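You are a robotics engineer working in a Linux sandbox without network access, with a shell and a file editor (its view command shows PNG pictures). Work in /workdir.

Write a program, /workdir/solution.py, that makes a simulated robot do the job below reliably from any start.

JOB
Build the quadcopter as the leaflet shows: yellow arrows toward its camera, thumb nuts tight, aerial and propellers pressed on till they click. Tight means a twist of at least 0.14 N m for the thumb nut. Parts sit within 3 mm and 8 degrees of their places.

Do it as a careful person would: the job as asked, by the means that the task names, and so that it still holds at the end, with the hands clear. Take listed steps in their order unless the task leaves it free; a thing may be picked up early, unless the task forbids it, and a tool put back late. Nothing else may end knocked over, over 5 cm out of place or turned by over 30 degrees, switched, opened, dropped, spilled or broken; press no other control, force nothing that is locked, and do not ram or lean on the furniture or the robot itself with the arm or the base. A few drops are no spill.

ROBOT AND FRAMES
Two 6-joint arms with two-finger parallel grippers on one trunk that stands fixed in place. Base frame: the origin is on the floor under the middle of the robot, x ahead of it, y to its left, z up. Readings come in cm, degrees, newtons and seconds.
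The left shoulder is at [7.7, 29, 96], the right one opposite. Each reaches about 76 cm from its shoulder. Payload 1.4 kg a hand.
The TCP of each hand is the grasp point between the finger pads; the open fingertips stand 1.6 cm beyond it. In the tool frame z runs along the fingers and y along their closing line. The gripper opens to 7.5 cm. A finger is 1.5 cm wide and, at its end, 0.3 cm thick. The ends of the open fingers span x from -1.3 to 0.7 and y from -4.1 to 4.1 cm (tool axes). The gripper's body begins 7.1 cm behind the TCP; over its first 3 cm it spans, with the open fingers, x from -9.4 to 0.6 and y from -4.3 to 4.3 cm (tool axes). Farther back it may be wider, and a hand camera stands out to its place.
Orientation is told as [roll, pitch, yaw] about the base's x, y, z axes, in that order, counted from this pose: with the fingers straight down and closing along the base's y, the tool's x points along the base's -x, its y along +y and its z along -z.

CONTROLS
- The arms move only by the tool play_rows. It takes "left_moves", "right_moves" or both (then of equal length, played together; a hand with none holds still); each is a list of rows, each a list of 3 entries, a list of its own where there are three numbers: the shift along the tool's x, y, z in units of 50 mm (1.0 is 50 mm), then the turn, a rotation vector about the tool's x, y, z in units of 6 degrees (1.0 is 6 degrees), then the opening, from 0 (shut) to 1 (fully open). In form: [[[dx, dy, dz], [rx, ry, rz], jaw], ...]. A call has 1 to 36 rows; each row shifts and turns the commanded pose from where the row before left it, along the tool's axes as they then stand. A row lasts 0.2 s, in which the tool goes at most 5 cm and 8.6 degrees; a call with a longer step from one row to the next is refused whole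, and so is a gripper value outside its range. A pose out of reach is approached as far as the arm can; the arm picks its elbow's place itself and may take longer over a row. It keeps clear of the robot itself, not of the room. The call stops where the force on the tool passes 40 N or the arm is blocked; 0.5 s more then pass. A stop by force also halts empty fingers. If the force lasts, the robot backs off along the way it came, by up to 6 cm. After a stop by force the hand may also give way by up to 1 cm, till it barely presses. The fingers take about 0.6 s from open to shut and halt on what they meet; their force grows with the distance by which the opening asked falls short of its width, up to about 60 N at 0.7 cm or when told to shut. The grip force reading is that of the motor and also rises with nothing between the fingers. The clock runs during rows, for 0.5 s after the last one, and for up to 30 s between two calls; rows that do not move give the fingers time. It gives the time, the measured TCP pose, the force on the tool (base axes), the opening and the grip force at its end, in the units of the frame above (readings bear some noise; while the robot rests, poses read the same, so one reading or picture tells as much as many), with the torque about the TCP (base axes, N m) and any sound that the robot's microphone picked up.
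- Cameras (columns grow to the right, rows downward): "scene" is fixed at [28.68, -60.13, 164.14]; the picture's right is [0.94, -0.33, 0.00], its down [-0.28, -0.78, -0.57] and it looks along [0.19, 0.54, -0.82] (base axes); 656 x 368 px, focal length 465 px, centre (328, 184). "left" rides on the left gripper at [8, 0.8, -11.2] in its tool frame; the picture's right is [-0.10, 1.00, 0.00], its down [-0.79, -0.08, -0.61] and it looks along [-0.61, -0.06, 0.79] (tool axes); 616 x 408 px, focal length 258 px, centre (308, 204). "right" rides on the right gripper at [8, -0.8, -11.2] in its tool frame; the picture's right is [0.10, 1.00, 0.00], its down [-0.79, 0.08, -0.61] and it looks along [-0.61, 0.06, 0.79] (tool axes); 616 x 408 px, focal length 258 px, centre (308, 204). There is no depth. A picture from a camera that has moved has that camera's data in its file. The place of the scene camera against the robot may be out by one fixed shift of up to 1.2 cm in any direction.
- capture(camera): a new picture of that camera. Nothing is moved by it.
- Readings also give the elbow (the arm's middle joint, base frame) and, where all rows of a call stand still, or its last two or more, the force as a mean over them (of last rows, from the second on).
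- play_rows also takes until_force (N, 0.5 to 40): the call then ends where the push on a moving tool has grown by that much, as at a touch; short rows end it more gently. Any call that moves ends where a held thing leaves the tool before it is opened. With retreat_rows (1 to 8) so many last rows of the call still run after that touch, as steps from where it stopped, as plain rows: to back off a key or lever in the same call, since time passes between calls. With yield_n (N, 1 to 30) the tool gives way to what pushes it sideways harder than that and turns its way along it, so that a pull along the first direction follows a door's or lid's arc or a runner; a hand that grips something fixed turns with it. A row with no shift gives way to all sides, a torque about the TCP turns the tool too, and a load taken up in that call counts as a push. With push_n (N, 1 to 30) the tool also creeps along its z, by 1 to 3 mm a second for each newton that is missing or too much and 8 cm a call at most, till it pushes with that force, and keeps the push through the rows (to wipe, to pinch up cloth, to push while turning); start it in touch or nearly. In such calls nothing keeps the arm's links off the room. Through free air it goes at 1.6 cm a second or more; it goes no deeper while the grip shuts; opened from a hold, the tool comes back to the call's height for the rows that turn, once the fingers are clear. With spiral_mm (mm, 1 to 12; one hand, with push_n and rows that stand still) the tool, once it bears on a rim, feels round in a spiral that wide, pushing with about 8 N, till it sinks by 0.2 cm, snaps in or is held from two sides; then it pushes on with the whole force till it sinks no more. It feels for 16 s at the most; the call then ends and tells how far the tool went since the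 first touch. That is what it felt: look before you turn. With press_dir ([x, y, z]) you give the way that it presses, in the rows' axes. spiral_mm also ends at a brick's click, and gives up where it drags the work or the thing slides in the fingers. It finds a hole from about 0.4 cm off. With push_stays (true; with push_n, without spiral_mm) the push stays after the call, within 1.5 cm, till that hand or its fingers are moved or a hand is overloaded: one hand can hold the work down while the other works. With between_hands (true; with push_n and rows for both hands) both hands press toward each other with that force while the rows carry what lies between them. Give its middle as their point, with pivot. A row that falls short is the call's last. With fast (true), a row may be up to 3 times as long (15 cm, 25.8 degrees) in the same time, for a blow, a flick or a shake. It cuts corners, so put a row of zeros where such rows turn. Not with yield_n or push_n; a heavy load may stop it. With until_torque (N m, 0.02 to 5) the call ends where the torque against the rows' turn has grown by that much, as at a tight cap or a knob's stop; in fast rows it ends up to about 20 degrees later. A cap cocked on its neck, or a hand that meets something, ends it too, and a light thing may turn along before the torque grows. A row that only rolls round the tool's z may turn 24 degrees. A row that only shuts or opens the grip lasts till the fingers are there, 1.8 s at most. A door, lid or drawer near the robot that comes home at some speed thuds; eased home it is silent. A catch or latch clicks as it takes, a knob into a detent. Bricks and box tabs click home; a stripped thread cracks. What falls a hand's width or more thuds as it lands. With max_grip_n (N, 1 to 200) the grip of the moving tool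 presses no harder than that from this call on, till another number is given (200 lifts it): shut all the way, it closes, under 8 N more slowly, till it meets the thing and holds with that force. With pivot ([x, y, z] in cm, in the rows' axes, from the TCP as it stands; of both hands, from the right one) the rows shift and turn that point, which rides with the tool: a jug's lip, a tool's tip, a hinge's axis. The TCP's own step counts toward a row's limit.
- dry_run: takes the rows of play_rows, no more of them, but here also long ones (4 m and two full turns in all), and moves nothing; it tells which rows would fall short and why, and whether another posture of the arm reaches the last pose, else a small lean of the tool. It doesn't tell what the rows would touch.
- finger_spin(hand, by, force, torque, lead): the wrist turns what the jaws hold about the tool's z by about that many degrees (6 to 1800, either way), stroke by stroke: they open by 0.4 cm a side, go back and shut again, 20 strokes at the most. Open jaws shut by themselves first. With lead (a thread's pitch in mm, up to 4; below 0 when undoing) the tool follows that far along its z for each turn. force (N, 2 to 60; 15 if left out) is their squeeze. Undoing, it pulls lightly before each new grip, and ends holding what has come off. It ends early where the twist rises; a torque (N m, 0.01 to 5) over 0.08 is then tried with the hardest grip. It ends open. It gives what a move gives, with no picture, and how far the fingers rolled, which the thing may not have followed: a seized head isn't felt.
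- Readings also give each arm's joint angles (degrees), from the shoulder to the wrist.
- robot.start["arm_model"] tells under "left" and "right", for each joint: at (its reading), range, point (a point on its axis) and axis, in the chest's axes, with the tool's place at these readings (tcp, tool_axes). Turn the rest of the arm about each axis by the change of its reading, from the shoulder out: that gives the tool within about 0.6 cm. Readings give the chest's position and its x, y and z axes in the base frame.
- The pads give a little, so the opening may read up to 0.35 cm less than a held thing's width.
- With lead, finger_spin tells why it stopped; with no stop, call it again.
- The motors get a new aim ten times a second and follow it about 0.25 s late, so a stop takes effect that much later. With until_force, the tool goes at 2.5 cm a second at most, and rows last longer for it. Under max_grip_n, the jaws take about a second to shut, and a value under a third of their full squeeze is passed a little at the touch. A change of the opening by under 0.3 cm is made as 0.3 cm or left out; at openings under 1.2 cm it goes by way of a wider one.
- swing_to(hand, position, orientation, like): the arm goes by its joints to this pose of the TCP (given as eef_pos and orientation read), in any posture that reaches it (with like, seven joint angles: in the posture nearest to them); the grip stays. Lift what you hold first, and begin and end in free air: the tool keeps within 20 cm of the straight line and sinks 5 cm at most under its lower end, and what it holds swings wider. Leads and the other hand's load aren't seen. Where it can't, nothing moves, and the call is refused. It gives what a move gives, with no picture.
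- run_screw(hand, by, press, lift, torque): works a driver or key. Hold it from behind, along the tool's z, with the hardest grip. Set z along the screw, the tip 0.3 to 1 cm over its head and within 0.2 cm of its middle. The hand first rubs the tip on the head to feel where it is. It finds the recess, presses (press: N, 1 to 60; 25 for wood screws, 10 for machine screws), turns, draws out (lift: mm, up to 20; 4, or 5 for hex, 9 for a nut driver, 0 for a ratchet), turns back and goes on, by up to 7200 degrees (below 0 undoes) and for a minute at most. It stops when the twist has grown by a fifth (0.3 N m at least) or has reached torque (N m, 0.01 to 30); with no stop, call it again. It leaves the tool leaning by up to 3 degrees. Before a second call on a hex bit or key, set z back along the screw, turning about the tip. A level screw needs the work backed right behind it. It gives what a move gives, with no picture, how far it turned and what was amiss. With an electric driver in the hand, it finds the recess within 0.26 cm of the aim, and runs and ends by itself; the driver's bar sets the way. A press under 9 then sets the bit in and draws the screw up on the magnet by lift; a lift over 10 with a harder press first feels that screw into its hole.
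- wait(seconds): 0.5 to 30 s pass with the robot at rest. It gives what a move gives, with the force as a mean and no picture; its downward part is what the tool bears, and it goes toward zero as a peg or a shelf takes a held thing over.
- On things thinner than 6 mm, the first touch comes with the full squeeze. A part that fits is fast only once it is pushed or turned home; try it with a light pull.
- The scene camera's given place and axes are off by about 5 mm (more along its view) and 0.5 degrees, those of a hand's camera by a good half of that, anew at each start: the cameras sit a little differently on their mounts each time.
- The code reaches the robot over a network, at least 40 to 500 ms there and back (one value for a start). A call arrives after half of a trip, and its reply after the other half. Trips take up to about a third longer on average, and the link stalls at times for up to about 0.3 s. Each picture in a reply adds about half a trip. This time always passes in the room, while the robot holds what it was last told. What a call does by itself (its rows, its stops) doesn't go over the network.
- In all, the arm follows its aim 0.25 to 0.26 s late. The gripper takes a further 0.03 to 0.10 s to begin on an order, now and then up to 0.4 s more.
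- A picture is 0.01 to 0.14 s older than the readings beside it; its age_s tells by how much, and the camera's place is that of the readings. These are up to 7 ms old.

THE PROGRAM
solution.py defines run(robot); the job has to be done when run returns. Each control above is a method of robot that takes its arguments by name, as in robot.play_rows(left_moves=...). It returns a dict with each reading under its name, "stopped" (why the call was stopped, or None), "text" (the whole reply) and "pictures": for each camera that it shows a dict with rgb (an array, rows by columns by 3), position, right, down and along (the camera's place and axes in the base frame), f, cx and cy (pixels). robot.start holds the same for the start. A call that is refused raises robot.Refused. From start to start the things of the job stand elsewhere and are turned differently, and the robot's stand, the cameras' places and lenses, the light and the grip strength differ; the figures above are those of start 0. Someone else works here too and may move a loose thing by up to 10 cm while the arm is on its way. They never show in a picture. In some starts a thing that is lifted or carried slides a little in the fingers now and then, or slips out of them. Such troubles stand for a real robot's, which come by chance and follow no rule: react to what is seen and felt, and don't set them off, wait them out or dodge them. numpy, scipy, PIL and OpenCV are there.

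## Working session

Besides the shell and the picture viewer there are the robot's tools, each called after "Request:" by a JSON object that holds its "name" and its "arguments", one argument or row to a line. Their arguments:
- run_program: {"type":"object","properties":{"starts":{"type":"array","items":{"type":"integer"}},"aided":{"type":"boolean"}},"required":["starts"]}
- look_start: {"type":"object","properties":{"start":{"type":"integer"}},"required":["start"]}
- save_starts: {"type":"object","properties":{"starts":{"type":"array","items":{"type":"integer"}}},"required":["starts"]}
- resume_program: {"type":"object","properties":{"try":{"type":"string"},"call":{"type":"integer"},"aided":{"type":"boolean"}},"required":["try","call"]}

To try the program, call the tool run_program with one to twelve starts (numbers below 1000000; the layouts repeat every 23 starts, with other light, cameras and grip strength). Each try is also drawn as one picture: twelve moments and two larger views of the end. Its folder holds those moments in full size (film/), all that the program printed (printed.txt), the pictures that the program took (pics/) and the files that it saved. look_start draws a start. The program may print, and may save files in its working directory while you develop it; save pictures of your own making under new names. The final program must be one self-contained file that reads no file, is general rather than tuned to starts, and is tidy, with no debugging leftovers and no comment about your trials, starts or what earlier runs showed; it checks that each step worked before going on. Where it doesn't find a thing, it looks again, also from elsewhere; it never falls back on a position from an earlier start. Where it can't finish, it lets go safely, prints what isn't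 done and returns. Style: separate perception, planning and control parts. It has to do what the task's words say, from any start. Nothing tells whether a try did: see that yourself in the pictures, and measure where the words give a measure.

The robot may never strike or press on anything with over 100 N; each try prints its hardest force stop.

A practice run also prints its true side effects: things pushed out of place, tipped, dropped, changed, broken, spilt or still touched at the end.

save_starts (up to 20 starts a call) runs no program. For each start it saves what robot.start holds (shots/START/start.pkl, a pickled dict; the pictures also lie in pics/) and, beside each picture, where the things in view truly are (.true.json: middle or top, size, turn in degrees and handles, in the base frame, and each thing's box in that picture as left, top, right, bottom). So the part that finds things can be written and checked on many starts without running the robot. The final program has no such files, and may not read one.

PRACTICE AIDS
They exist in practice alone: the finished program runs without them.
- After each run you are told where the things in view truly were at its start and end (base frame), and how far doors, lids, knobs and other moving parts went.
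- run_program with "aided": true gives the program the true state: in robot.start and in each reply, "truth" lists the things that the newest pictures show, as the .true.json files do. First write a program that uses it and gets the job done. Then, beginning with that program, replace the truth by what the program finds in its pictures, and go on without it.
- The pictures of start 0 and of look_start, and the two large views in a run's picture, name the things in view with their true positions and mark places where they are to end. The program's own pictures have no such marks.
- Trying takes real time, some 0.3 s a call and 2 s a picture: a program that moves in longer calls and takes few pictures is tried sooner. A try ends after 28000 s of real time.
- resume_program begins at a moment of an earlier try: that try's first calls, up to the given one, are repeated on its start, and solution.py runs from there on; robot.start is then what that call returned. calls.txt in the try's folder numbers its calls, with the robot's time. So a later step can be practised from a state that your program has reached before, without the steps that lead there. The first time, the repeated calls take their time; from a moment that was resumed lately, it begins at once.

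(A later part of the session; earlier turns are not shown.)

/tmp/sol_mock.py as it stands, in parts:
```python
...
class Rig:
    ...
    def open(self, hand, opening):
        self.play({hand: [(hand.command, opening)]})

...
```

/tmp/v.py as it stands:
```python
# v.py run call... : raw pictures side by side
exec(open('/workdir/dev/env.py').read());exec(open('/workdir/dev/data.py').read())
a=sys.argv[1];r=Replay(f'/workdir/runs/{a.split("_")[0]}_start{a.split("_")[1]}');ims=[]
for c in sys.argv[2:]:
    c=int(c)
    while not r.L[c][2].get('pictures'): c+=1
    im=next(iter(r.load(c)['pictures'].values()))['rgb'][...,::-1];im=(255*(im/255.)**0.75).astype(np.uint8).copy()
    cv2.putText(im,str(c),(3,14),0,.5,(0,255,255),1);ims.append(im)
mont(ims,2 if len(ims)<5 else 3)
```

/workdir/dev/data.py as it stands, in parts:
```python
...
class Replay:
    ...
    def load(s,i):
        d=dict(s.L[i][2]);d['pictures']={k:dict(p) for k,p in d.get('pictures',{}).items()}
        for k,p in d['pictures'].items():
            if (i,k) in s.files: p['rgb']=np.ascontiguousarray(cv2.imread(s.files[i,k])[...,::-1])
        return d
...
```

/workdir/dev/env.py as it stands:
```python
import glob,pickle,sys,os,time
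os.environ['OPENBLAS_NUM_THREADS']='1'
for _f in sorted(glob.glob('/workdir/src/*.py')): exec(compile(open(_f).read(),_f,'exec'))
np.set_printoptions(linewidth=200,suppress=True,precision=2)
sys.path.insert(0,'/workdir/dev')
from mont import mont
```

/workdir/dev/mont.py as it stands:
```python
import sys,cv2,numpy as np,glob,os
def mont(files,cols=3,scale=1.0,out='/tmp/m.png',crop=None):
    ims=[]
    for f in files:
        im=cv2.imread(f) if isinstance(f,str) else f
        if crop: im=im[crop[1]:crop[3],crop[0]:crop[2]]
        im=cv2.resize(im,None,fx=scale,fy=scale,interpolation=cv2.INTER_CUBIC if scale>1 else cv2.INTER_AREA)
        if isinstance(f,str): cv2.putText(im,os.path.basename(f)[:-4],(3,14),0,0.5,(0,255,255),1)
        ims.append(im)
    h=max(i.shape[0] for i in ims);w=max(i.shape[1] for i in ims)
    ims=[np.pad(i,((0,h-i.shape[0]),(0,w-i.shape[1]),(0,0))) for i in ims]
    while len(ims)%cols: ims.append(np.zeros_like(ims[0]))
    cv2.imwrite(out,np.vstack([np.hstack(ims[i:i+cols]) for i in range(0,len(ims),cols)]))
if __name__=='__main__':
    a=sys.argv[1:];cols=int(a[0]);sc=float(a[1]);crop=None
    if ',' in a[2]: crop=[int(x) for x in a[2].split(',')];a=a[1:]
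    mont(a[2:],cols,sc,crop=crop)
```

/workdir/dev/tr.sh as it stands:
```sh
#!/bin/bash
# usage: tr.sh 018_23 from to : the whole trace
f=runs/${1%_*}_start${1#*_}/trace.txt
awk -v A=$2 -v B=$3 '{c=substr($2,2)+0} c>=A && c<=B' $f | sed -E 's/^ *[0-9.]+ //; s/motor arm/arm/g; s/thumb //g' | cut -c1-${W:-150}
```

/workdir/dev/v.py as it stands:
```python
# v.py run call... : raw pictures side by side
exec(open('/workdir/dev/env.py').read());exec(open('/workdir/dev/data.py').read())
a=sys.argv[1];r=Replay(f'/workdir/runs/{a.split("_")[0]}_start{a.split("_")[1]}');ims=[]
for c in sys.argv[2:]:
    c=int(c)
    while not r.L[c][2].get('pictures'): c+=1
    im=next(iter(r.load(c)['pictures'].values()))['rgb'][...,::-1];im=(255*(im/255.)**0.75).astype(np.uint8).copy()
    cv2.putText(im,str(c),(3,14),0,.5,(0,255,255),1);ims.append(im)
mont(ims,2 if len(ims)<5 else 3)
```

View /tmp/m.png

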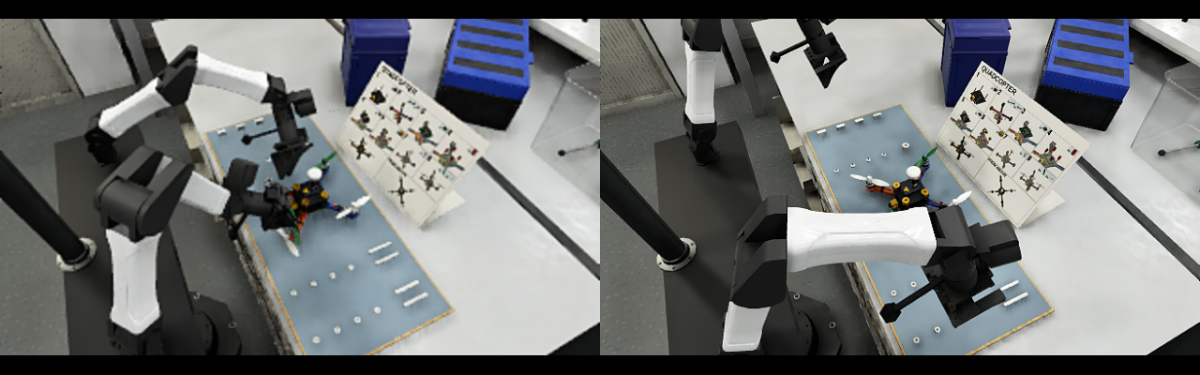

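```bash
cd /workdir; W=170 dev/tr.sh 022_64 1060 1100 | cut -c1-165; python3 dev/v.py 022_64 1079 1080 1084 1085
```

```text
#1060 travel right True [ 0.2 -3.3 -6. -0.7 0.7 -0.5] other (42.7,23.0,85.6) L34 b-1
#1061 glide [-0.2 3.3 -4. 0.7 -0.7 0.5] miss [ 0.2 0.6 0.4 0.2 -0.2 0.2] F [ 0.4 -0.2 1.2] 
#1063 measure [0.21 0.02] [-0.1 -0.4 -0.7 -1.5 -2.8 -1.2] [ 0. -0.2 -0.1 0.4 -0. -0.2] fix [3.3 2. 1.7 0. 0.8 0.1] [ 0.1 2.8 0.1 -0.2 0.2 -0.2]
#1064 glide [ 2.7 -1.5 -8.1 -1.7 2. -2.5] miss [ 0.7 1.2 1.2 0.1 -0.4 0.1] F [-2.1 -2.7 0.5] 
#1066 measure [0.21 0.07] [-0.2 1.1 1. 0.2 2.2 0.3] [ 0.1 -0.2 -0.2 0.4 0.6 0.3] fix [4.8 3.9 4.1 0.2 1.4 0.1] [ 0.2 2. -0.2 0.1 -0.2 0.3]
#1067 glide [-1. -3.4 -1.8 1.3 -0.4 1. ] miss [ 1.4 0.8 1.8 0.2 -0.1 -0.2] F [ 1.7 2.8 -0.1] 
#1068 glide [-1.4 -0.8 -1.8 -0.2 0.1 0.2] miss [ 1. 1.2 0.7 0.3 -0.6 0.2] F [1.2 1.9 0.2] 
#1069 press 5 3 part [ 1.1 0.4 1.1 0.1 -0.3 0.1] F [-5. -3.6 4.3] 
#1070 press 3 0 part [ 0.9 1.3 0.6 0.1 -0.4 0. ] F [ 1.4 -0.7 -0.4] 
#1071 glide [-0.7 -1.4 0.4 -0.1 0.4 -0. ] miss [ 0.8 0.5 0.4 0.1 -0.4 -0.1] F [ 0.4 1.7 -0.6] 
#1073 measure [0.19 0.06] [-0.4 -1. 0.1 0.8 -3.8 -0.5] [ 0.2 -0.1 -0.4 0.7 0.4 0.4] fix [ 5. 4. 5.6 0.3 2. -1. ] [-0.4 2.8 0.7 -0.2 0. 0.1]
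#1074 glide [-0.1 -1.8 -0.5 -1.2 4. 0.5] miss [ 0.8 1.1 1.6 0.4 -0.1 0.1] F [-2.7 -0.6 -0.2] 
#1075 glide [-0.8 -1.1 -1.6 -0.4 0.1 -0.1] miss [ 0.5 1.1 1.5 0.4 -0.1 0.1] F [-0.1 -0.1 0. ] 
#1076 press 5 3 part [-0.9 0.3 0.2 -0.4 0.1 0.3] F [1.4 1.8 3.1] 
#1077 press 3 0 part [-1.6 -1.3 -0.8 -0.2 0.5 -0.1] F [-3.6 -2.9 -1.1] 
#1078 glide [ 2.2 2.5 0.2 0.2 -0.5 0.1] miss [-4.1 -3.8 -5. -1.1 1.1 0.1] F [-2.2 -1.1 0.4] 
#1079 glide [ 4.1 3.8 5. 1.1 -1.1 -0.1] miss [-0.1 -0.6 -0.3 -0.1 0.4 -0.2] F [ 1.3 1.5 -0.2] 
#1080 press 5 3 part [-1.4 -2.5 -2.8 -0.5 0.3 -0.2] F [1.4 1.1 5.8] 
#1080 engaged True
#1081 press 5 2 part [ 0.6 0.9 5.2 0.3 -0.4 -0.1] F [-0.6 -0.1 5.2] 
#1083 measure [0.33 0.13] [ 0.6 0.7 -0.5 -3.3 1.3 -2.2] [ 1.2 -0.1 1.5 -1.5 -1.5 0.5] fix [ 2.8 2.3 2.2 0. 2.2 -1.2] [ 1.6 1. 1.8 -0.7 0.5 1. ]
#1084 press 21 2 part [-0.4 -0.4 -0.1 0.2 -0.1 -0.1] F [-1.8 -1.4 2.2] 
#1085 press 4 3 part [-0. -1.3 3.8 0.2 -0.2 -0.1] F [-4.3 -3.3 4.7] 
#1087 measure [0.39 0.21] [ 0.4 -0.4 -1.1 -2.1 -1.3 -1.3] [-0.1 -0.4 0.3 -1.3 -1.1 -2. ] fix [ 2.8 0.8 1.7 -0.2 2.3 -1.3] [ 1.1 1.5 1.8 -0.7 0.9 0.8]
#1088 press 21 3 part [-1.5 0.2 -4.8 0. 0.3 0.1] F [ 0.3 0.5 -1.5] 
#1089 press 3 4 part [ 0. -0.7 0.5 -0.1 0.1 -0.1] F [-0.4 -0.2 4.6] 
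#1091 measure [0.38 0.24] [-0.6 0.4 1. -0.4 -1.3 -0.5] [ 0.2 0.3 -0.1 -0.3 -0.1 -0. ] fix [ 1.5 1.6 2.4 -0. 2.4 -1. ] [ 1. 2.9 2.1 -0.6 0.8 0.7]
#1091 lowered True [-0.1 1. 0.4 0.9 -1.1 0.7]
#1092 press 12 23 part [ 4. 5.9 1.4 0.9 -1.2 0.2] F [0.4 1.5 1.6] 
#1093 !! heard: snap
#1093 press 12 28 part [ 1. 3.5 -0. 1. -0.5 -0.1] F [-0.4 0.3 -1.7] 
#1096 glide [ 0. 0. 30. -0. 0. 0.] miss [-1.2 -1.5 -1.8 -0.1 0. -0.1] F [-0.2 1.2 0.1] 
#1096 FITTED front right white propeller True
#1096 INSPECTED 6 True
#1097 travel left True [-0.8 -1.3 0.3 -0.4 -0.1 0.5] other (43.8,-40.1,95.8) L14 b-0
#1097 END []
```

View /workdir/runs/022_start64/film.png

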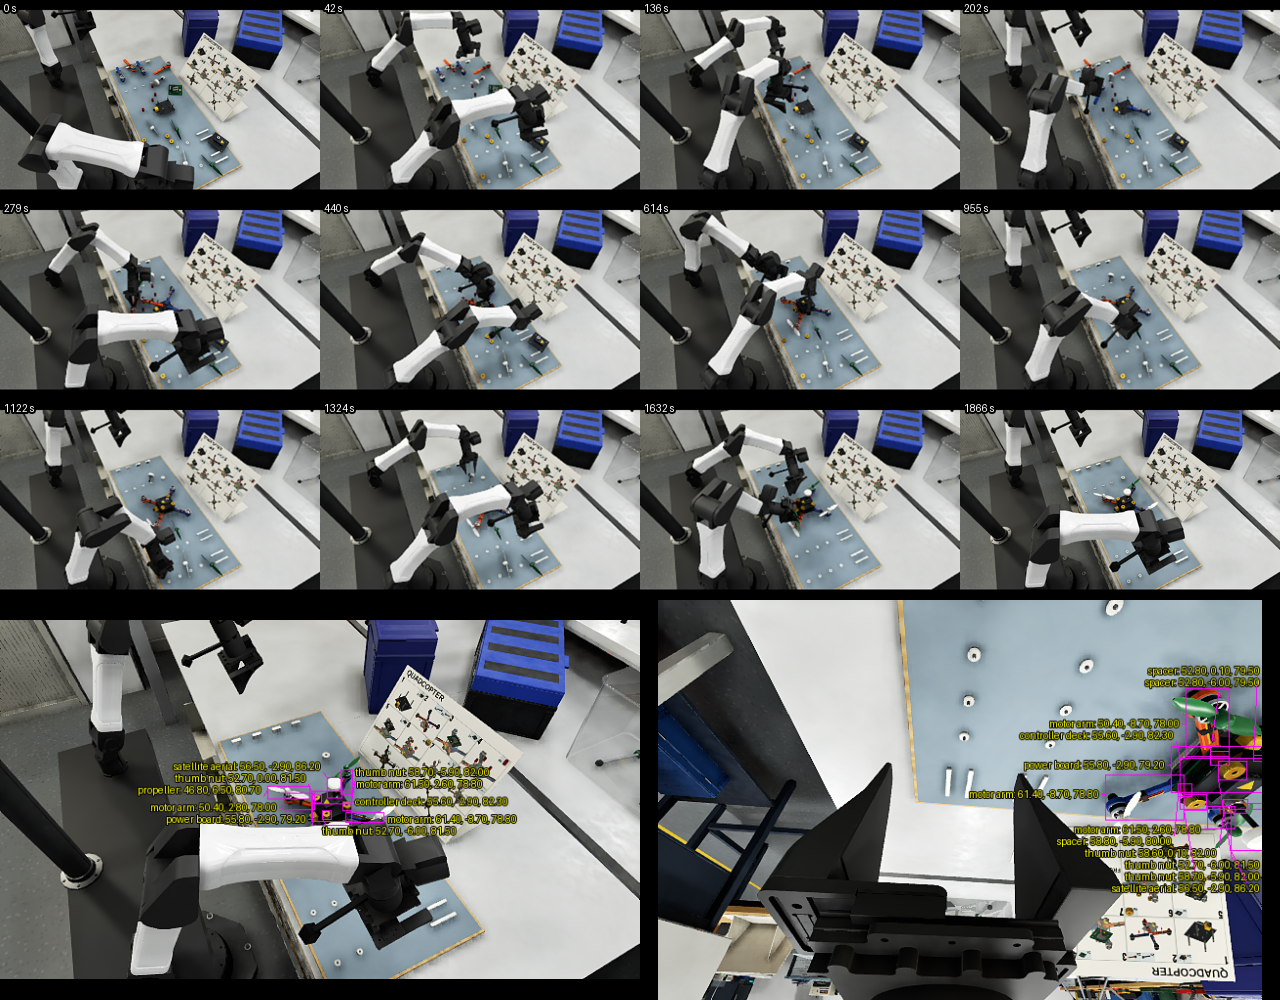

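```bash
cd /workdir; W=170 dev/tr.sh 022_64 915 960 | cut -c1-150; cat runs/022_start64/printed.txt | tail -5 | cut -c1-600
```

```text
#915 IN HAND [ 1.9 0.4 -3.4 4.7 -2.7 2.9] 0.30
#915 ADAPTED [ 2.4 0.8 -4.2 4.5 -0.4 3.5] spot (43.8,-33.6,76.9) L41 b-11
#916 travel right True [-2.3 -1.7 -2.6 -0.4 0.6 -0.1] other (43.9,39.9,95.8) L15 b0
#917 glide [ 2.3 1.7 -22.4 0.4 -0.6 0.1] miss [-0.9 -0.1 -0.9 0.1 0.4 -0.1] F [-0.3 -0.1 0.3] 
#918 glide [ 0.9 0.1 -3.6 -0.1 -0.4 0.1] miss [ 0.1 0.2 -0.3 -0.1 -0.2 0. ] F [-0.5 -1. 3.6] 
#921 glide [ 0. 0. 30. 0. -0. 0.] miss [ 1.8 0.2 1.3 0.1 -0.4 0. ] F [-0.9 0.1 -1.8] 
#922 refit green propeller 0.41 [ 1.6 -0.3 0.8 -3.7 2.5 -0.4]
#922 MOVE green propeller right (45.6,-32.4,77.0) L-34 b67 -> (44.6,-11.5,82.2) L60 b-15 front left green propeller cost 8.9
#923 travel right True [ 0.4 -1.8 2.3 -0.2 -0.3 -0.6] other (43.9,39.9,95.8) L15 b0
#924 refit green propeller 0.53 [-2.7 0.7 -1.2 -0.5 -4.2 0.7]
#925 glide [ -5.2 2.8 -17. -0.3 -3.9 1.3] miss [ 0.6 -1. 1.2 0.1 -0.2 -0.2] F [ 3.2 0.9 -1.3] 
#927 glide [ 1. 6.4 -3.2 1. -1.6 0.3] miss [-0.3 -0.5 0.3 -0.3 0.3 0.1] F [-0.6 -1.2 -0.1] 
#928 glide [ -1.6 -6.7 -13.3 0.3 -0.3 -0.1] miss [ 0.3 1.7 -0. -0. 0.2 0.2] F [7.3 4. 0.4] 
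#929 glide [-2.6 -7.2 -1. 0. -0.2 -0.2] miss [ 2.1 2.7 1.1 0.5 -0.6 0.3] F [1.9 1.9 0.2] 
#930 glide [-2.1 -2.7 -1.1 -0.5 0.6 -0.3] miss [ 0.4 -0.3 0.6 -0. -0.3 -0.1] F [-5.9 -1.5 3.5] 
#932 glide [ 0. 0. 30. -0. 0. -0.] miss [-2.7 -2.6 -2.5 -0.1 0.6 -0.3] F [-0.1 0.2 -1.7] 
#933 taken True w 1.44/1.57 [-0.7 -0.4 4. 0.1 0.8 -0.1]
#933 ADAPTED [-0.7 -0.4 4. 0.1 0.8 -0.1] front left green propeller (44.2,-11.4,82.3) L61 b-15
#934 travel right True [ 1.4 -2.1 1.9 -0. -0.1 -0.2] other (49.3,5.3,85.8) L16 b-14
#935 glide [ -1.4 2.1 -11.9 0. 0.1 0.2] miss [-0.9 -0.9 -1.9 -0.2 0.1 0.1] F [-0.6 0.6 1.6] 
#937 measure [0.29 0.19] [ 2.3 0.1 -4.8 -3.7 1.6 -2.1] [0.2 0.4 0.3 0.3 0.2 1. ] fix [ 0.1 0.1 -0.5 -0.1 0. -0.3] [ 0.3 0.8 0.1 -0.2 -0.2 -0.2]
#937 ADAPTED [ 2.3 0.1 -4.8 -3.7 1.6 -2.1] front left green propeller (44.7,-11.4,82.2) L63 b-19
#937 ADAPTED [ 2.3 0.1 -4.8 -3.7 1.6 -2.1] front left green propeller (44.7,-11.4,82.2) L63 b-19
#938 travel right True [ 0.7 -2.3 -1.3 -0.1 -0. 0. ] other (50.4,5.4,83.5) L28 b-42
#939 glide [-0.7 2.3 -8.7 0.1 0. -0. ] miss [-0.4 -1.9 -1.1 -0.5 0.3 -0.3] F [ 3. 2.9 -3.3] 
#941 measure [0.36 0.18] [-0. -0.1 -0.1 1.3 -1.4 0.9] [ 0.1 0. -0.1 0.2 0. 0.2] fix [ 0.9 -1.8 0.7 -0.1 -0.1 -0.2] [ 1.3 1.3 -0.3 -0.3 -0.2 -0.2]
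#942 glide [ 1.7 -0.2 -5.9 1. 1.3 1.7] miss [ 0.2 0.9 1. 0.3 -0.2 0. ] F [-0.2 -0.2 1.1] 
#944 measure [0.34 0.18] [-0.1 0.1 0.4 0.5 -0.1 0.4] [ 0.1 -0. -0.3 0. 0.5 -0. ] fix [ 0.9 -1.6 0.8 -0. -0.2 -0.2] [ 1.1 2. -1.1 -0.4 -0.1 -0.2]
#945 glide [ 0.2 -1.9 -2.6 -0.4 0.7 0.5] miss [-1.3 0.3 0.1 0.1 0.2 -0. ] F [-0.2 -0.5 0.7] 
#946 glide [ 1.3 -0.3 -0.1 -0.1 -0.2 0. ] miss [ 0.8 0.2 -0.5 -0. -0.2 0. ] F [ 0.6 -0.7 0.7] 
#947 press 5 3 part [-1.5 1.6 -3.4 0.2 0.6 0.4] F [ 1.6 -0.4 2.6] 
#947 engaged True
#948 press 4 2 part [ 0.4 -0.6 1.1 -0. 0. -0. ] F [-2.3 -2. 2.7] 
#950 measure [0.37 0.17] [ 0.2 0. -0.3 -0.8 0.4 -0.4] [ 0.2 -0.1 -0.1 -0.1 0.3 -0.1] fix [ 0.8 -1.6 0.7 -0. -0.2 -0.2] [ 0.2 2.3 -0.4 -0.4 -0.2 -0.3]
#950 lowered True [ 0.8 -0.6 1.2 0.1 -0.1 0.9]
#951 press 12 23 part [ 1.7 0.3 0.4 0.4 -0.3 -0.4] F [ 0.7 -0.1 -1. ] 
#952 press 12 28 part [ 1.4 0.5 1.4 0.2 -0.1 -0.1] F [ 1.2 0.4 -2.1] 
#953 !! heard: snap
#953 press 12 32 part [ 1.4 0.7 -1. 0.3 -0.4 -0.2] F [-0.7 -1.8 0.8] 
#956 glide [ 0. 0. 30. -0. 0. 0.] miss [ 0.3 -0. 2.1 0.1 -0.3 -0.1] F [ 0.3 -0.7 -2. ] 
#956 FITTED front left green propeller True
#956 MOVE white propeller right (66.4,-43.9,77.5) L53 b-65 -> (45.8,6.0,82.9) L-21 b-75 front right white propeller cost 13.5
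#957 travel right True [ 1. -4.5 4. -0.5 -0.2 -0.2] other (44.0,39.9,95.8) L15 b0
#958 refit white propeller 0.12 [ 0.7 -1.2 3.3 -1. -4.3 0.5]
#959 glide [ -2.3 3.7 -15.7 -0.5 -4.1 0.7] miss [-0.2 0.7 1.7 0.1 -0.1 0.1] F [ 8.1 0. -0.9] 
undone: []
```

```bash
cd /workdir; cat /tmp/rel.py | head -30; cat dev/env.py; python3 - <<'E'
import pickle,numpy as np,glob,json
np.set_printoptions(precision=1,suppress=True)
for s in (60,62,63,65,70):
    P=pickle.load(open(f'/workdir/runs/022_start{s}/points.pkl','rb'));last={}
    print(s,'mat',P[min(P)]['mat'][:3,3])
    for c in sorted(P):
        for n,p,_ in P[c]['loose']:
            if n in('controller deck','power board') and (n not in last or np.abs(last[n]-p).max()>.15):
                last[n]=p;print('  ',c,n[:5],p[:3,3],'up',(p[:3,2]*57.3),'yaw %.0f'%np.degrees(np.arctan2(p[1,0],p[0,0])))
E
ls shots | wc -l
```

```text
exec(open('/workdir/dev/env.py').read());exec(open('/workdir/dev/data.py').read())
import re
KIND={k.name:k for k in LOOSE_KINDS+[BASE]}
def scene_at(P,start):
    unpack=lambda B:[Body(KIND[n].shape,p,c,KIND[n]) for n,p,c in B]
    sc=Scene.__new__(Scene)
    sc.mat,sc.holders=Body(MAT_SHAPE,P["mat"]),[Body(s,p) for (s,_),p in zip(HOLDERS,P["holders"])]
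    sc.built,sc.loose,sc.carried,sc.mat_colours=unpack(P["built"]),unpack(P["loose"]),unpack(P["carried"]),P["colours"]
    sc.bare=grid(np.arange(-16,17.0),np.arange(-41,42.0),[0]).reshape(-1,3)
    return sc
def views_at(r,P,calls):
    ch={k:Chain(r.start,k) for k in SIDES}
    for k,v in zip(SIDES,P['hands']): ch[k].calibration=v[0]
    V=[];st=None;last=None
    for c in calls:
        j=max(i for i in range(c) if 'clock' in r.L[i][2] and r.L[i][0]!='capture')
        if j!=last:
            d=r.L[j][2];st={k:Stance(ch[k],read_pose(d,k),read_joints(d,k),d[k+'_width'],np.eye(4)) for k in SIDES};last=j
        (side,pic),=r.load(c)['pictures'].items()
        V.append(View(pic,side,st))
    return ch,V
if __name__=='__main__':
  for f in sys.argv[1:]:
    r=Replay(f);PP=pickle.load(open(f+'/points.pkl','rb'))
    for m in re.findall(r'#(\d+) INSPECTED (\d)',open(f+'/trace.txt').read())[::2]:
        c=int(m[0]);calls=[i for i in range(c-7,c+1) if r.L[i][0]=='capture'][-4:]
        if len(calls)<4 or r.L[c][0]!='capture': continue
        P=PP[max(k for k in PP if k<calls[0])];sc=scene_at(P,r.start);ch,V=views_at(r,P,calls);sc.chains=list(ch.values());sc.balance(V)
        out=[]
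        for bodies,marks in (([sc.mat,*sc.holders,*sc.loose],1+len(sc.holders)),(sc.built,5)):
import glob,pickle,sys,os,time
os.environ['OPENBLAS_NUM_THREADS']='1'
for _f in sorted(glob.glob('/workdir/src/*.py')): exec(compile(open(_f).read(),_f,'exec'))
np.set_printoptions(linewidth=200,suppress=True,precision=2)
sys.path.insert(0,'/workdir/dev')
from mont import mont
60 mat [54.2  2.4 75. ]
   72 power [ 61.1 -21.2  75.7] up [-7.1 -0.4 56.9] yaw 101
   72 contr [ 68.8 -34.   75.7] up [-0.1 -0.1 57.3] yaw 5
   455 contr [ 68.4 -34.3  76. ] up [-0.3  0.1 57.3] yaw 5
   473 contr [ 68.6 -34.   75.9] up [ 0.   0.3 57.3] yaw 5
   482 contr [ 68.5 -33.3  76.2] up [ 0.5  4.5 57.1] yaw 5
   484 contr [ 69.1 -34.2  75.9] up [-0.1 -0.1 57.3] yaw 3
   500 contr [51.7 17.2 75.1] up [-0.4 -0.2 57.3] yaw 68
62 mat [55.2 11.7 75. ]
   36 power [69.8 -4.7 75.1] up [ 0.1 -0.3 57.3] yaw 71
   36 contr [ 75.8 -19.6  74.8] up [ 7.5  0.  56.8] yaw -128
   185 power [43.3 10.3 75. ] up [ 0.1  0.1 57.3] yaw 49
   385 contr [ 77.6 -19.7  74.7] up [ 5.5  0.  57. ] yaw -127
63 mat [53.7 11.9 75. ]
   36 power [62.7 -2.6 75. ] up [ 0.2 -0.2 57.3] yaw 56
   36 contr [ 74.4 -22.8  75. ] up [ 9.   2.5 56.5] yaw -138
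   47 contr [ 74.2 -22.8  75. ] up [ 8.8  2.7 56.6] yaw -138
   47 power [64.1  3.8 75.5] up [  0.2  -0.3 -57.3] yaw -39
   145 power [64.3  3.8 75.4] up [ -0.1   0.2 -57.3] yaw -39
   181 contr [ 74.4 -22.8  75. ] up [ 8.8  2.6 56.6] yaw -138
65 mat [54.8 12.2 75. ]
   36 power [65.1 -3.6 75.4] up [-0.1  3.9 57.2] yaw 134
   36 contr [ 67.8 -16.5  75.8] up [-0.2  0.1 57.3] yaw -64
   145 power [65.9 -2.4 75.1] up [-0.1 -0.  57.3] yaw 127
   162 power [67.7 -2.4 75.1] up [ 0.1  0.2 57.3] yaw 130
   260 power [67.8 -2.2 75. ] up [ 0.5  0.1 57.3] yaw 130
   279 power [40.3 26.8 74.8] up [ 6.3  4.9 56.7] yaw 179
   281 power [40.2 27.1 76.6] up [ -1.3   9.4 -56.5] yaw 165
   317 power [41.3 27.1 75.7] up [ -0.1   5.4 -57. ] yaw 155
   353 power [41.5 27.4 75.3] up [  0.2  -0.3 -57.3] yaw 153
70 mat [53.7 -3.  75. ]
   36 power [ 68.  -10.5  75. ] up [ 0.1 -0.  57.3] yaw -56
   36 contr [ 73.8 -37.8  75. ] up [ 9.2 -1.3 56.5] yaw -43
   53 power [50.6 11.4 75.2] up [ 0.1 -0.2 57.3] yaw -35
   329 power [45.  25.5 75.2] up [ 0.1  0.  57.3] yaw -156
   483 contr [ 75.3 -38.9  75.3] up [ 4.6 -2.5 57.1] yaw -45
   485 contr [ 75.8 -39.7  75.1] up [ 6.  -2.5 56.9] yaw -54
   495 contr [ 77.  -39.8  74.8] up [ 4.6 -0.4 57.1] yaw -63
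   535 contr [ 78.4 -40.2  74.2] up [ 0.1  0.1 57.3] yaw -77
   571 contr [ 78.9 -40.3  73.9] up [-0.2  0.  57.3] yaw -77
23
```

```bash
cd /workdir; python3 - <<'E'
import glob,json,numpy as np
for s in sorted(map(int,[p.split('/')[-1] for p in glob.glob('shots/*')])):
    T={}
    for f in glob.glob(f'shots/{s}/**/*.true.json',recursive=True):
        J=json.load(open(f))
        for t in (J if isinstance(J,list) else J.get('things',J)): T[(t['name'],*np.round(t['centre'] if 'centre' in t else t.get('top'),0))]=t
    far=[(k[0][-8:],*np.round(t.get('centre',t.get('top')),1)) for k,t in T.items() if 'centre' in t and (t['centre'][0]>65.5) and k[0] in('controller deck','power board','propeller','motor arm','satellite aerial','spacer','thumb nut')]
    print(s,' '.join('%s(%.0f,%.0f,%.1f)'%f for f in far))
E
W=250 python3 dev/sum.py 021 | cut -c1-260
```

```text
0 er board(68,6,75.8)
1 er board(69,-10,75.8) ler deck(75,-38,76.4) e aerial(72,33,76.2)
2 er board(66,-20,76.3) ler deck(66,-39,77.2) e aerial(68,-2,76.2)
3 otor arm(70,6,77.0) er board(66,-32,76.6) e aerial(66,18,76.2)
4 otor arm(68,31,76.9) er board(69,-24,75.8) ler deck(68,-37,77.2) e aerial(69,18,76.2)
5 otor arm(67,27,77.0) er board(69,-7,75.8) ler deck(66,-34,77.2) e aerial(72,39,76.2)
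6 otor arm(76,23,76.6) er board(66,-32,76.6) ler deck(73,-44,76.6) e aerial(73,-2,75.8)
7 otor arm(72,34,77.0) ler deck(74,-31,76.3) e aerial(66,8,76.2)
8 otor arm(67,29,77.0) er board(67,-23,75.8)
9 otor arm(71,31,77.0) er board(75,-32,75.6)
10 er board(69,-9,76.6) ler deck(69,-24,77.2) e aerial(69,45,76.2)
11 otor arm(71,38,76.6) ler deck(68,-3,76.4) e aerial(68,10,76.2)
12 otor arm(72,35,76.6) er board(67,4,75.8) spacer(67,45,76.1) ler deck(70,-11,76.9) e aerial(72,18,76.2)
13 otor arm(73,10,77.0) er board(68,-29,76.6) ler deck(70,-44,77.2) e aerial(69,-2,76.2)
14 ler deck(69,-34,77.2)
15 otor arm(67,44,77.0) er board(66,-4,75.8) ler deck(68,-19,77.0) e aerial(67,25,76.2)
16 er board(69,-4,75.8) ler deck(76,-19,76.2)
17 otor arm(68,30,77.0) ler deck(75,-22,76.3) e aerial(68,13,76.2)
18 otor arm(68,26,77.0) er board(67,7,75.8) ler deck(70,-33,77.1)
19 otor arm(66,41,77.0) ler deck(68,-17,77.2)
20 otor arm(69,34,77.0) er board(68,-3,75.8) ler deck(72,-25,76.7) e aerial(68,25,76.2)
21 otor arm(72,23,77.0) er board(67,-32,76.6) ler deck(72,-21,76.4) e aerial(75,-6,76.2)
22 otor arm(67,26,77.0) er board(66,-9,75.8) e aerial(67,8,76.2)
47  nut@36+t
48  nut@36+t
49  nut@36+t
50  nut@36+t
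51  nut@36+t
52  nut@36Lx nut@47+t
54  nut@36+t
56  nut@36+t
57  nut@36+t
58  nut@36+t
```

```bash
cd /workdir; for f in runs/0{17,18,19,20,22}_start*/trace.txt; do s=${f#*start}; s=${s%/*}; grep -A16 "MOVE controller deck\|MOVE power board" $f | grep -h "MOVE co\|MOVE po\|taken" | awk -v S=$s -v R=${f:5:3} '/MOVE/{match($0,/(left|right) \([0-9.]+,[-0-9.]+,[0-9.]+\) L-?[0-9]+ b-?[0-9]+/); m=substr($0,RSTART,RLENGTH); k=($0~/MOVE co/)?"deck":"brd"; split(m,a,/[(,]/); x=a[2]; on=1} /taken/{if(on&&x>64) print R,S,S%23,k,m,$4,$6; on=0}'; done | sort -k3,3n -s | cut -c1-100
```

```text
018 23 0 brd left (66.4,6.5,77.2) L40 b-23 False 5.98/3.22
018 23 0 brd left (66.7,6.3,77.5) L45 b-13 False 4.88/3.22
018 23 0 brd left (66.5,6.4,77.3) L40 b-22 True 3.29/3.22
022 69 0 brd left (66.5,6.3,77.2) L40 b-14 True 3.31/3.22
018 24 1 brd right (66.4,-11.6,77.2) L40 b34 True 3.30/3.36
018 24 1 deck right (72.2,-36.6,78.7) L47 b-18 True 1.34/1.52
022 70 1 brd right (67.1,-11.1,77.3) L45 b34 True 3.27/3.36
022 70 1 deck right (72.1,-36.7,78.7) L47 b-19 False 3.20/1.52
022 70 1 deck right (73.4,-38.3,79.0) L51 b3 False 4.30/1.52
022 70 1 deck right (74.0,-38.9,78.7) L52 b3 False 4.36/1.52
022 70 1 deck right (75.3,-38.5,78.3) L56 b-9 False 7.50/1.52
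018 25 2 brd right (65.2,-20.0,77.9) L39 b22 True 3.30/3.36
018 25 2 deck right (65.2,-38.4,78.0) L35 b1 True 2.90/3.00
018 26 3 brd right (64.9,-31.1,78.2) L30 b0 True 3.30/3.22
018 28 5 brd right (68.4,-8.0,77.2) L50 b2 True 3.30/3.22
018 28 5 deck right (66.0,-34.9,77.9) L40 b-0 True 2.91/3.00
018 29 6 brd right (64.5,-32.0,78.4) L30 b-0 True 3.28/3.22
018 29 6 deck right (70.9,-44.4,77.4) L49 b-15 True 2.91/3.00
018 31 8 brd right (67.2,-23.0,77.2) L40 b5 True 3.32/3.36
018 31 8 deck right (64.7,-40.8,77.9) L37 b27 True 2.88/3.00
018 32 9 brd right (74.5,-31.3,77.0) L54 b-15 True 3.30/3.22
018 34 11 brd right (64.9,-19.9,77.9) L48 b67 True 3.28/3.22
018 34 11 deck right (67.6,-5.0,77.2) L50 b34 False 7.48/3.00
018 34 11 deck right (67.0,-6.3,78.7) L50 b46 False 7.48/1.52
018 34 11 deck right (66.6,-5.8,78.8) L50 b29 False 3.24/1.52
018 34 11 deck right (67.0,-6.0,78.8) L50 b40 False 7.50/1.52
018 34 11 deck right (66.7,-5.8,78.7) L50 b28 False 7.46/1.52
018 34 11 deck right (66.7,-6.0,78.7) L50 b31 False 7.46/1.52
018 34 11 deck right (67.5,-5.0,77.3) L50 b34 False 7.46/3.00
018 34 11 deck right (66.9,-6.2,78.7) L50 b47 False 7.46/1.52
018 34 11 deck right (66.8,-6.1,78.7) L50 b40 False 7.46/1.52
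018 34 11 deck right (66.9,-6.1,77.1) L45 b35 False 7.46/3.00
018 34 11 deck right (68.3,-3.7,77.4) L50 b34 False 7.46/3.00
018 34 11 deck right (66.8,-5.9,78.8) L45 b31 False 4.36/1.52
018 34 11 deck right (67.0,-6.0,78.7) L50 b31 False 7.46/1.52
018 34 11 deck right (66.9,-6.0,77.2) L46 b35 False 7.46/3.00
018 34 11 deck right (67.0,-6.3,78.6) L50 b47 True 1.32/1.52
018 34 11 deck right (68.8,-5.8,78.5) L55 b20 False 7.50/1.52
018 34 11 deck right (68.8,-5.6,78.7) L50 b14 False 3.28/1.52
018 34 11 deck right (68.9,-5.7,78.7) L50 b14 False 4.36/1.52
018 34 11 deck right (68.9,-5.6,78.7) L51 b14 False 4.36/1.52
018 34 11 deck right (68.9,-5.8,78.7) L50 b14 False 4.36/1.52
018 34 11 deck right (69.0,-5.8,78.8) L51 b14 False 4.36/1.52
018 34 11 deck right (68.9,-5.7,78.8) L51 b14 False 4.36/1.52
018 34 11 deck right (68.9,-5.6,78.7) L51 b14 True 1.34/1.52
022 59 13 brd right (66.4,-27.1,78.0) L47 b-38 True 3.30/3.22
022 60 14 deck right (68.0,-33.1,77.9) L50 b-52 False 6.69/5.00
022 60 14 deck right (67.7,-33.4,78.2) L50 b-52 False 7.47/5.00
022 60 14 deck right (66.6,-33.1,79.4) L55 b-52 False 4.28/1.52
022 60 14 deck right (66.1,-33.2,79.9) L44 b5 False 3.17/1.52
022 60 14 deck right (67.0,-33.8,79.6) L40 b-27 True 1.36/1.52
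022 61 15 deck right (65.6,-21.2,79.3) L47 b-22 True 1.39/1.52
022 62 16 brd right (68.5,-6.7,77.2) L50 b47 False 6.01/3.22
022 62 16 brd right (68.5,-6.6,77.1) L50 b47 True 3.35/3.22
022 62 16 deck right (74.7,-19.5,76.9) L54 b-5 False 6.70/5.00
022 62 16 deck right (73.7,-21.5,77.0) L53 b26 False 7.50/3.00
022 64 18 brd left (65.9,8.0,77.2) L40 b-28 True 3.28/3.22
022 64 18 deck right (68.7,-31.2,79.6) L39 b-5 True 1.36/1.52
022 65 19 brd left (64.2,-1.0,77.4) L45 b-29 False 7.51/3.22
022 65 19 brd right (66.0,-3.8,77.1) L50 b40 True 3.28/3.36
022 66 20 brd right (67.5,-3.4,77.2) L50 b34 True 3.31/3.22
022 66 20 deck right (72.9,-26.0,78.7) L50 b7 True 1.33/1.52
022 67 21 deck right (69.7,-21.3,78.7) L45 b18 True 1.37/1.52
022 67 21 brd right (66.4,-31.8,78.2) L35 b-55 True 3.27/3.22
```

```bash
cd /workdir; cat src/45_fit.py; sed -n 95,224p src/10_geometry.py
```

```text
# ======================================================================= perception: fitting shapes

class Body:
    """A shape in the scene. Its pose is in the base frame, or in the tool's if a hand carries it."""

    def __init__(self, shape, at, carrier=None, kind=None):
        self.shape, self.pose, self.carrier, self.kind, self.failures = shape, at, carrier, kind, 0

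    @property
    def middle(self):
        return apply(self.pose, self.shape.middle)

    def belief(self, shift_spread, turn_spread, mean=None):
        """That the body is about at this pose, or where it is: at its middle, or at the TCP if it is carried.

        The spreads are in cm and degrees, for all or for each of the axes in which the pose is given.
        """
        mean = self.pose if mean is None else mean
        rates = adjoint(mean if self.carrier else moved(mean, -apply(mean, self.shape.middle)))
        information = np.diag(np.r_[np.ones(3) * shift_spread, np.ones(3) * rad(turn_spread)] ** -2.0)
        return mean, rates.T @ information @ rates

    @property
    def members(self):
        return [self]

    def seen_at(self, view):
        return view.stances[self.carrier].tool @ self.pose if self.carrier else self.pose


class Group(Body):
    """Bodies that move as one. Its pose is that of the first."""

    def __init__(self, bodies):
        self.bodies, self.shape, self.carrier = list(bodies), bodies[0].shape, None
        self.places = [np.eye(4)] + [inverse(self.pose) @ body.pose for body in bodies[1:]]

    @property
    def members(self):
        return self.bodies

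    @property
    def pose(self):
        return self.bodies[0].pose

    @pose.setter
    def pose(self, at):
        for body, place in zip(self.bodies, self.places):
            body.pose = at @ place


def hand_bodies(stance):
    fingers = [Body(shape, shift(y=side * stance.width / 2), stance.side) for shape, side in zip(FINGERS, (1, -1))]
    return fingers + [Body(PALM, np.eye(4), stance.side)]


class Stage:
    """The bodies that one view may show, the hands among them, for casting its rays."""

    def __init__(self, view, bodies):
        self.view = view
        self.bodies = list(bodies) + [body for stance in view.stances.values() for body in hand_bodies(stance)]
        self.poses = np.array([body.seen_at(view) for body in self.bodies])
        towards = np.array([apply(at, body.shape.middle) for at, body in zip(self.poses, self.bodies)]) - view.eye
        self.distances, self.bearings = norm(towards, axis=1), unit(towards)
        self.radii = np.array([body.shape.radius for body in self.bodies])
        share = self.radii / self.distances
        self.cones = np.where(share < 1, np.sqrt(np.maximum(1 - share ** 2, 0)), -1)

    def cast(self, pixels, farthest=np.inf, without=None):
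        """For the rays through pixels: the range, the body's number, the material and the normal met."""
        rays, count = self.view.rays(pixels), len(pixels)
        ranges, met = np.full(count, np.inf), np.full(count, -1)
        materials, normals = np.zeros(count, int), np.tile(Z, (count, 1))
        within = (rays @ self.bearings.T >= self.cones) & (self.distances - self.radii < farthest)
        for k in np.flatnonzero(within.any(0)):
            if self.bodies[k] is without:
                continue
            rows, shape, at = np.flatnonzero(within[:, k]), self.bodies[k].shape, self.poses[k]
            found, faces = shape.cast(apply(inverse(at), self.view.eye), rays[rows] @ at[:3, :3])
            nearer = found < ranges[rows]
            rows, faces = rows[nearer], faces[nearer]
            ranges[rows], met[rows] = found[nearer], k
            materials[rows], normals[rows] = shape.materials[faces], shape.normals[faces] @ at[:3, :3].T
        return ranges, met, materials, normals


class Outline:
    """Points on the edges of a body that a view shows, and where across them the picture has an edge."""
    STEP = 0.5

    def __init__(self, stage, body, reach):
        view, shape = stage.view, body.shape
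        number = stage.bodies.index(body)
        at = stage.poses[number]
        self.view, self.body = view, body
        self.offsets = np.arange(-reach, reach + 0.01, self.STEP)
        facing = (shape.normals @ apply(inverse(at), view.eye) > shape.levels)[shape.edge_faces]
        rows = np.flatnonzero((facing[:, 0] != facing[:, 1]) | (facing[:, 0] & shape.edge_creases))
        pixels, depths = view.project(apply(at, shape.edge_points[rows]))
        rows = rows[view.covers(pixels, 3) & (depths > 3)]
        self.rows = rows[:0]
        if len(rows) < 4:
            return
        points = apply(at, shape.edge_points[rows])
        along = (view.pixel_rates(points) @ (shape.edge_tangents[rows] @ at[:3, :3].T)[..., None])[..., 0]
        covered = np.cumsum(np.minimum(norm(along, axis=1) * shape.edge_lengths[rows], 2.5))
        spacing = max(2.5, covered[-1] / 400)
        picked = np.flatnonzero(np.diff(np.floor(covered / spacing), prepend=0) > 0)
        rows, points, across = rows[picked], points[picked], unit(along[picked, ::-1] * [1, -1])
        pixels, distances = view.project(points)[0], norm(points - view.eye, axis=1)
        flanks = stage.cast(np.vstack([pixels - 0.9 * across, pixels + 0.9 * across]))
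        ranges, met, materials, normals = [np.stack(np.split(values, 2)) for values in flanks]
        own = (met == number) & (np.abs(ranges - distances) < 0.15 + 0.02 * distances)
        hidden = (met != number) & (ranges < distances - 0.3)
        plain = (materials[0] == materials[1]) & (np.sum(normals[0] * normals[1], 1) > 0.8)
        shown = own.any(0) & ~hidden.any(0) & ~plain
        self.rows, self.pixels, self.across = rows[shown], pixels[shown], across[shown]
        self.materials, self.outward = materials[:, shown], (own[0] * 1 - own[1])[shown]
        if len(self.rows):
            self._measure()

    def _measure(self):
        """Finds the colour steps across the edges, and rates them by the materials on their two sides."""
        reach = self.offsets[-1] + 1.5
        line = np.arange(-reach, reach + 0.01, self.STEP)
        colours = self.view.colours(self.pixels[:, None] + line[:, None] * self.across[:, None])
        size = norm(colours[:, 5:-1] - colours[:, 1:-5], axis=2)
        before, here, after = size[:, :-2], size[:, 1:-1], size[:, 2:]
        bend = np.minimum(before - 2 * here + after, -1e-6)
        self.places = self.offsets[1:-1] + self.STEP * np.clip((before - after) / (2 * bend), -1, 1)
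        first, second = [shares(colours, materials[:, None]) for materials in self.materials]
        self.clear = self.materials[0] != self.materials[1]
        contrast = np.clip((first - second)[:, 1:-7] - (first - second)[:, 7:-1], 0.04, 1)
        alike = np.where(self.materials[0, :, None] == MIXED, 0.4, 0.6 * first[:, 1:-7] * first[:, 7:-1])
        self.ratings = ((here >= before) & (here > after)) * here ** 2 / (here ** 2 + 0.2 ** 2)
        self.ratings *= np.where(self.clear[:, None], contrast, alike)

    def misses(self, tolerance):
        """The body's edge points, how far the picture's edges lie from them, and the trust in each."""
        points = apply(self.body.seen_at(self.view), self.body.shape.edge_points[self.rows])
        drift = np.sum((self.view.project(points)[0] - self.pixels) * self.across, 1)
        gaps = self.places - drift[:, None]
        shares = self.ratings * np.exp(-0.5 * (gaps / tolerance) ** 2)
        total = shares.sum(1)
        return points, np.sum(shares * gaps, 1) / (total + 1e-9), total / (total + 0.15)

    def equations(self, tolerance):
        """Normal equations for a small motion of the body against the lens, in the base frame."""
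        points, gaps, trust = self.misses(tolerance)
        pull = np.sum(self.view.pixel_rates(points) * self.across[..., None], 1)
        rates = np.hstack([pull, np.cross(points, pull), self._flaws()])
        weighted = rates.T * trust * np.where(self.clear, 1, 0.3) / max(tolerance, 0.8) ** 2
        square, right = weighted @ rates, weighted @ gaps
        excused = square[:6, 6:] @ np.linalg.inv(square[6:, 6:] + np.eye(len(square) - 6))
        return square[:6, :6] - excused @ square[6:, :6], right[:6] - excused @ right[6:]

    def _flaws(self):
        """Errors in pixels that many points share: blur swells the outline, and edges that face one way are out together."""
        signs = np.where(self.outward, self.outward, 1)[:, None]
        sectors = np.round(heading(self.across * signs) / rad(45)) % 8 + 8 * (self.outward == 0)
        return np.c_[0.4 * self.outward, 0.3 * signs * (sectors[:, None] == np.arange(16))]


class Fit:
    """Moves the unknowns till the edges of the free bodies and the marks lie on those of the pictures."""

    def __init__(self, views, bodies, unknowns, marks=()):
        self.views, self.bodies, self.unknowns = views, bodies, unknowns
        self.leaders = {body: leader for leader in unknowns.beliefs for body in leader.members}
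        self.marks = list(dict.fromkeys([*self.leaders, *marks]))
        self.outlines = []

    def run(self, *reaches):
        """Each reach is how many pixels from the expected edges one round searches."""
        for reach in reaches:
            stages = [Stage(view, self.bodies) for view in self.views]
            outlines = [Outline(stage, body, reach) for stage in stages for body in self.marks]
            self.outlines = [outline for outline in outlines if len(outline.rows) >= 4]
            for tolerance in np.geomspace(reach / 2, max(reach / 8, 0.7), 5):
                self._step(tolerance)
        return self

    def _rates(self, outline):
        """The motion of an outline's body against the lens, for each unknown."""
        view, body = outline.view, outline.body
        leader = self.leaders.get(body, body)
        links = [(view.stance, -adjoint(view.stance.tool)), (leader, adjoint(leader.seen_at(view)))]
        if body.carrier:
            links.append((view.stances[body.carrier], adjoint(view.stances[body.carrier].tool)))
        if self.unknowns.chains:
            links.append((view.stance.chain, -view.stance.lens_rates()))
            if body.carrier:
                links.append((view.stances[body.carrier].chain, view.stances[body.carrier].tool_rates()))
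        return self.unknowns.rates(links)

    def _step(self, tolerance):
        normal, right = np.zeros((self.unknowns.size,) * 2), np.zeros(self.unknowns.size)
        for outline in self.outlines:
            (square, pull), rates = outline.equations(tolerance), self._rates(outline)
            used = np.flatnonzero(rates.any(0))
            normal[np.ix_(used, used)] += rates[:, used].T @ square @ rates[:, used]
            right += rates.T @ pull
        self.unknowns.solve(normal, right)


def heading(v):
    return np.arctan2(v[..., 1], v[..., 0])


def angle_between(a, b):
    return np.arccos(np.clip(np.sum(unit(a) * unit(b), -1), -1, 1))


def tipped(at, down, share=1.0):
    """This pose, turned by this share of the shortest way to where its own direction down points down."""
    down = at[:3, :3] @ down
    return turn(unit(np.cross(down, -Z) + 1e-9 * X), share * angle_between(down, -Z)) @ at


def blend(a, b, count):
    """Poses at equal steps after a, up to b."""
    share = np.arange(1, count + 1)[:, None] / count
    spin = Rotation.from_rotvec(share * rotvec(a[:3, :3].T @ b[:3, :3])).as_matrix()
    return pose(a[:3, :3] @ spin, a[:3, 3] + share * (b[:3, 3] - a[:3, 3]))


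class Solid:
    """A convex solid of one material; top names another material for its upper face."""

    def __init__(self, corners, material, top=None):
        self.corners, self.material, self.top = np.asarray(corners, float), material, top

    def placed(self, t):
        return Solid(apply(t, self.corners), self.material, self.top)


def box(xs, ys, zs, material, top=None):
    return Solid(list(itertools.product(xs, ys, zs)), material, top)


def lathe(profile, material, top=None, at=(0, 0), sides=20):
    """A round solid about an upright axis, from (radius, height) pairs."""
    a = np.arange(sides) * 2 * np.pi / sides
    grow = 2 / (1 + math.cos(math.pi / sides))
    rings = [np.c_[at[0] + r * grow * np.cos(a), at[1] + r * grow * np.sin(a), np.full(sides, z)]
             for r, z in profile]
    return Solid(np.vstack(rings), material, top)


def rod(radius, zs, material, top=None, at=(0, 0), sides=20):
    return lathe([(radius, z) for z in zs], material, top, at, sides)


def prism(outline, zs, material):
    return Solid([(x, y, z) for x, y in outline for z in zs], material)


class Shape:
    """A rigid union of convex solids, with points along its edges and on its faces."""

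    def __init__(self, solids, spacing=0.22):
        self.solids, self.spacing = solids, spacing
        planes, materials, self.starts, edges, skin = [], [], [], [], []
        for solid in solids:
            first = len(planes)
            self.starts.append(first)
            hull = ConvexHull(solid.corners)
            same = np.abs(hull.equations[:, None] - hull.equations).max(-1) < 1e-4
            kept, face = np.unique(same.argmax(1), return_inverse=True)
            planes += list(hull.equations[kept])
            materials += [MATERIALS.index(solid.top if solid.top and plane[2] > 0.95 else solid.material)
                          for plane in hull.equations[kept]]
            edges += self._edge_points(hull, face + first)
            skin += self._face_points(hull, face + first)
        planes, edges, skin = np.array(planes), np.vstack(edges), np.vstack(skin)
        self.normals, self.levels, self.materials = planes[:, :3], -planes[:, 3], np.array(materials)
        self.corners = np.vstack([solid.corners for solid in solids])
        self.low, self.high = self.corners.min(0), self.corners.max(0)
        self.middle = (self.low + self.high) / 2
        self.radius = norm(self.corners - self.middle, axis=1).max()
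        edges = edges[self.depth(edges[:, :3]) < 0.02]
        self.edge_points, self.edge_tangents = edges[:, :3], edges[:, 3:6]
        self.edge_faces, self.edge_lengths = edges[:, 6:8].astype(int), edges[:, 8]
        a, b = self.edge_faces.T
        self.edge_creases = (np.sum(self.normals[a] * self.normals[b], 1) < 0.65) | (self.materials[a] != self.materials[b])
        faces = skin[:, 3].astype(int)
        bare = self.depth(skin[:, :3] + 0.02 * self.normals[faces]) < 0
        self.skin_points, self.skin_faces = skin[bare, :3], faces[bare]
        cloud = np.vstack([self.corners, self.edge_points, self.skin_points])
        self.cloud = cloud[np.unique(np.round(cloud / 0.3), axis=0, return_index=True)[1]]

    def _edge_points(self, hull, face):
        out = []
        for i, (corners, neighbours) in enumerate(zip(hull.simplices, hull.neighbors)):
            for k, j in enumerate(neighbours):
                if face[i] < face[j]:
                    a, b = hull.points[np.delete(corners, k)]
                    length = norm(b - a)
                    n = max(1, round(length / self.spacing))
                    along = a + (np.arange(n)[:, None] + 0.5) / n * (b - a)
                    out.append(np.c_[along, np.tile([*(b - a) / length, face[i], face[j], length / n], (n, 1))])
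        return out

    def _face_points(self, hull, face):
        a, b, c = np.swapaxes(hull.points[hull.simplices], 0, 1)
        area = np.cumsum(norm(np.cross(b - a, c - a), axis=1) / 2)
        k = np.arange(max(4, int(area[-1] / (1.3 * self.spacing) ** 2))) + 0.5
        i = np.searchsorted(area, k / len(k) * area[-1])
        s, t = np.sqrt(k * 0.7548777 % 1)[:, None], (k * 0.5698403 % 1)[:, None]
        return [np.c_[a[i] * (1 - s) + s * (b[i] * (1 - t) + c[i] * t), face[i]]]

    def depth(self, points):
        """How far points lie inside the shape; outside, at most their distance, negated."""
        outside = np.maximum.reduceat(points @ self.normals.T - self.levels, self.starts, axis=-1)
        return -outside.min(-1)

    def cast(self, origin, directions):
        """The range and the face at which rays from origin meet the shape (inf, -1 if they miss)."""
        ranges, faces = np.full(len(directions), np.inf), np.full(len(directions), -1)
        origins = np.broadcast_to(origin, directions.shape)
        ends = (np.stack([self.low, self.high])[:, None] - origins) / (directions + 1e-12)
        near = np.flatnonzero(ends.min(0).max(1) <= ends.max(0).min(1))
        if len(near):
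            rate = directions[near].astype(np.float32) @ self.normals.T.astype(np.float32) + 1e-12
            room = self.levels - (origin if np.ndim(origin) == 1 else origin[near]) @ self.normals.T
            reach = room.astype(np.float32) / rate
            entries = np.where(rate < 0, reach, -np.inf)
            enter = np.maximum.reduceat(entries, self.starts, axis=1)
            leave = np.minimum.reduceat(np.where(rate > 0, reach, np.inf), self.starts, axis=1)
            first = np.where((enter <= leave) & (enter > 0), enter, np.inf).min(1)
            ranges[near] = first
            faces[near] = np.where(np.isfinite(first), (entries == first[:, None]).argmax(1), -1)
        return ranges, faces
```

```bash
cd /workdir; python3 dev/show.py 022_65 138 140 147 281 && cp /tmp/m.png /tmp/a.png;  python3 dev/show.py 022_64 958 960 969 217 219; python3 -c "
import cv2,numpy as np
a=cv2.imread('/tmp/a.png');b=cv2.imread('/tmp/m.png');cv2.imwrite('/tmp/m.png',cv2.resize(np.vstack([a[:500],b[:500],np.hstack([a[500:,:500],b[500:,:1000]])]),None,fx=.8,fy=.8,interpolation=cv2.INTER_AREA))"
```

```text
(no output)
```

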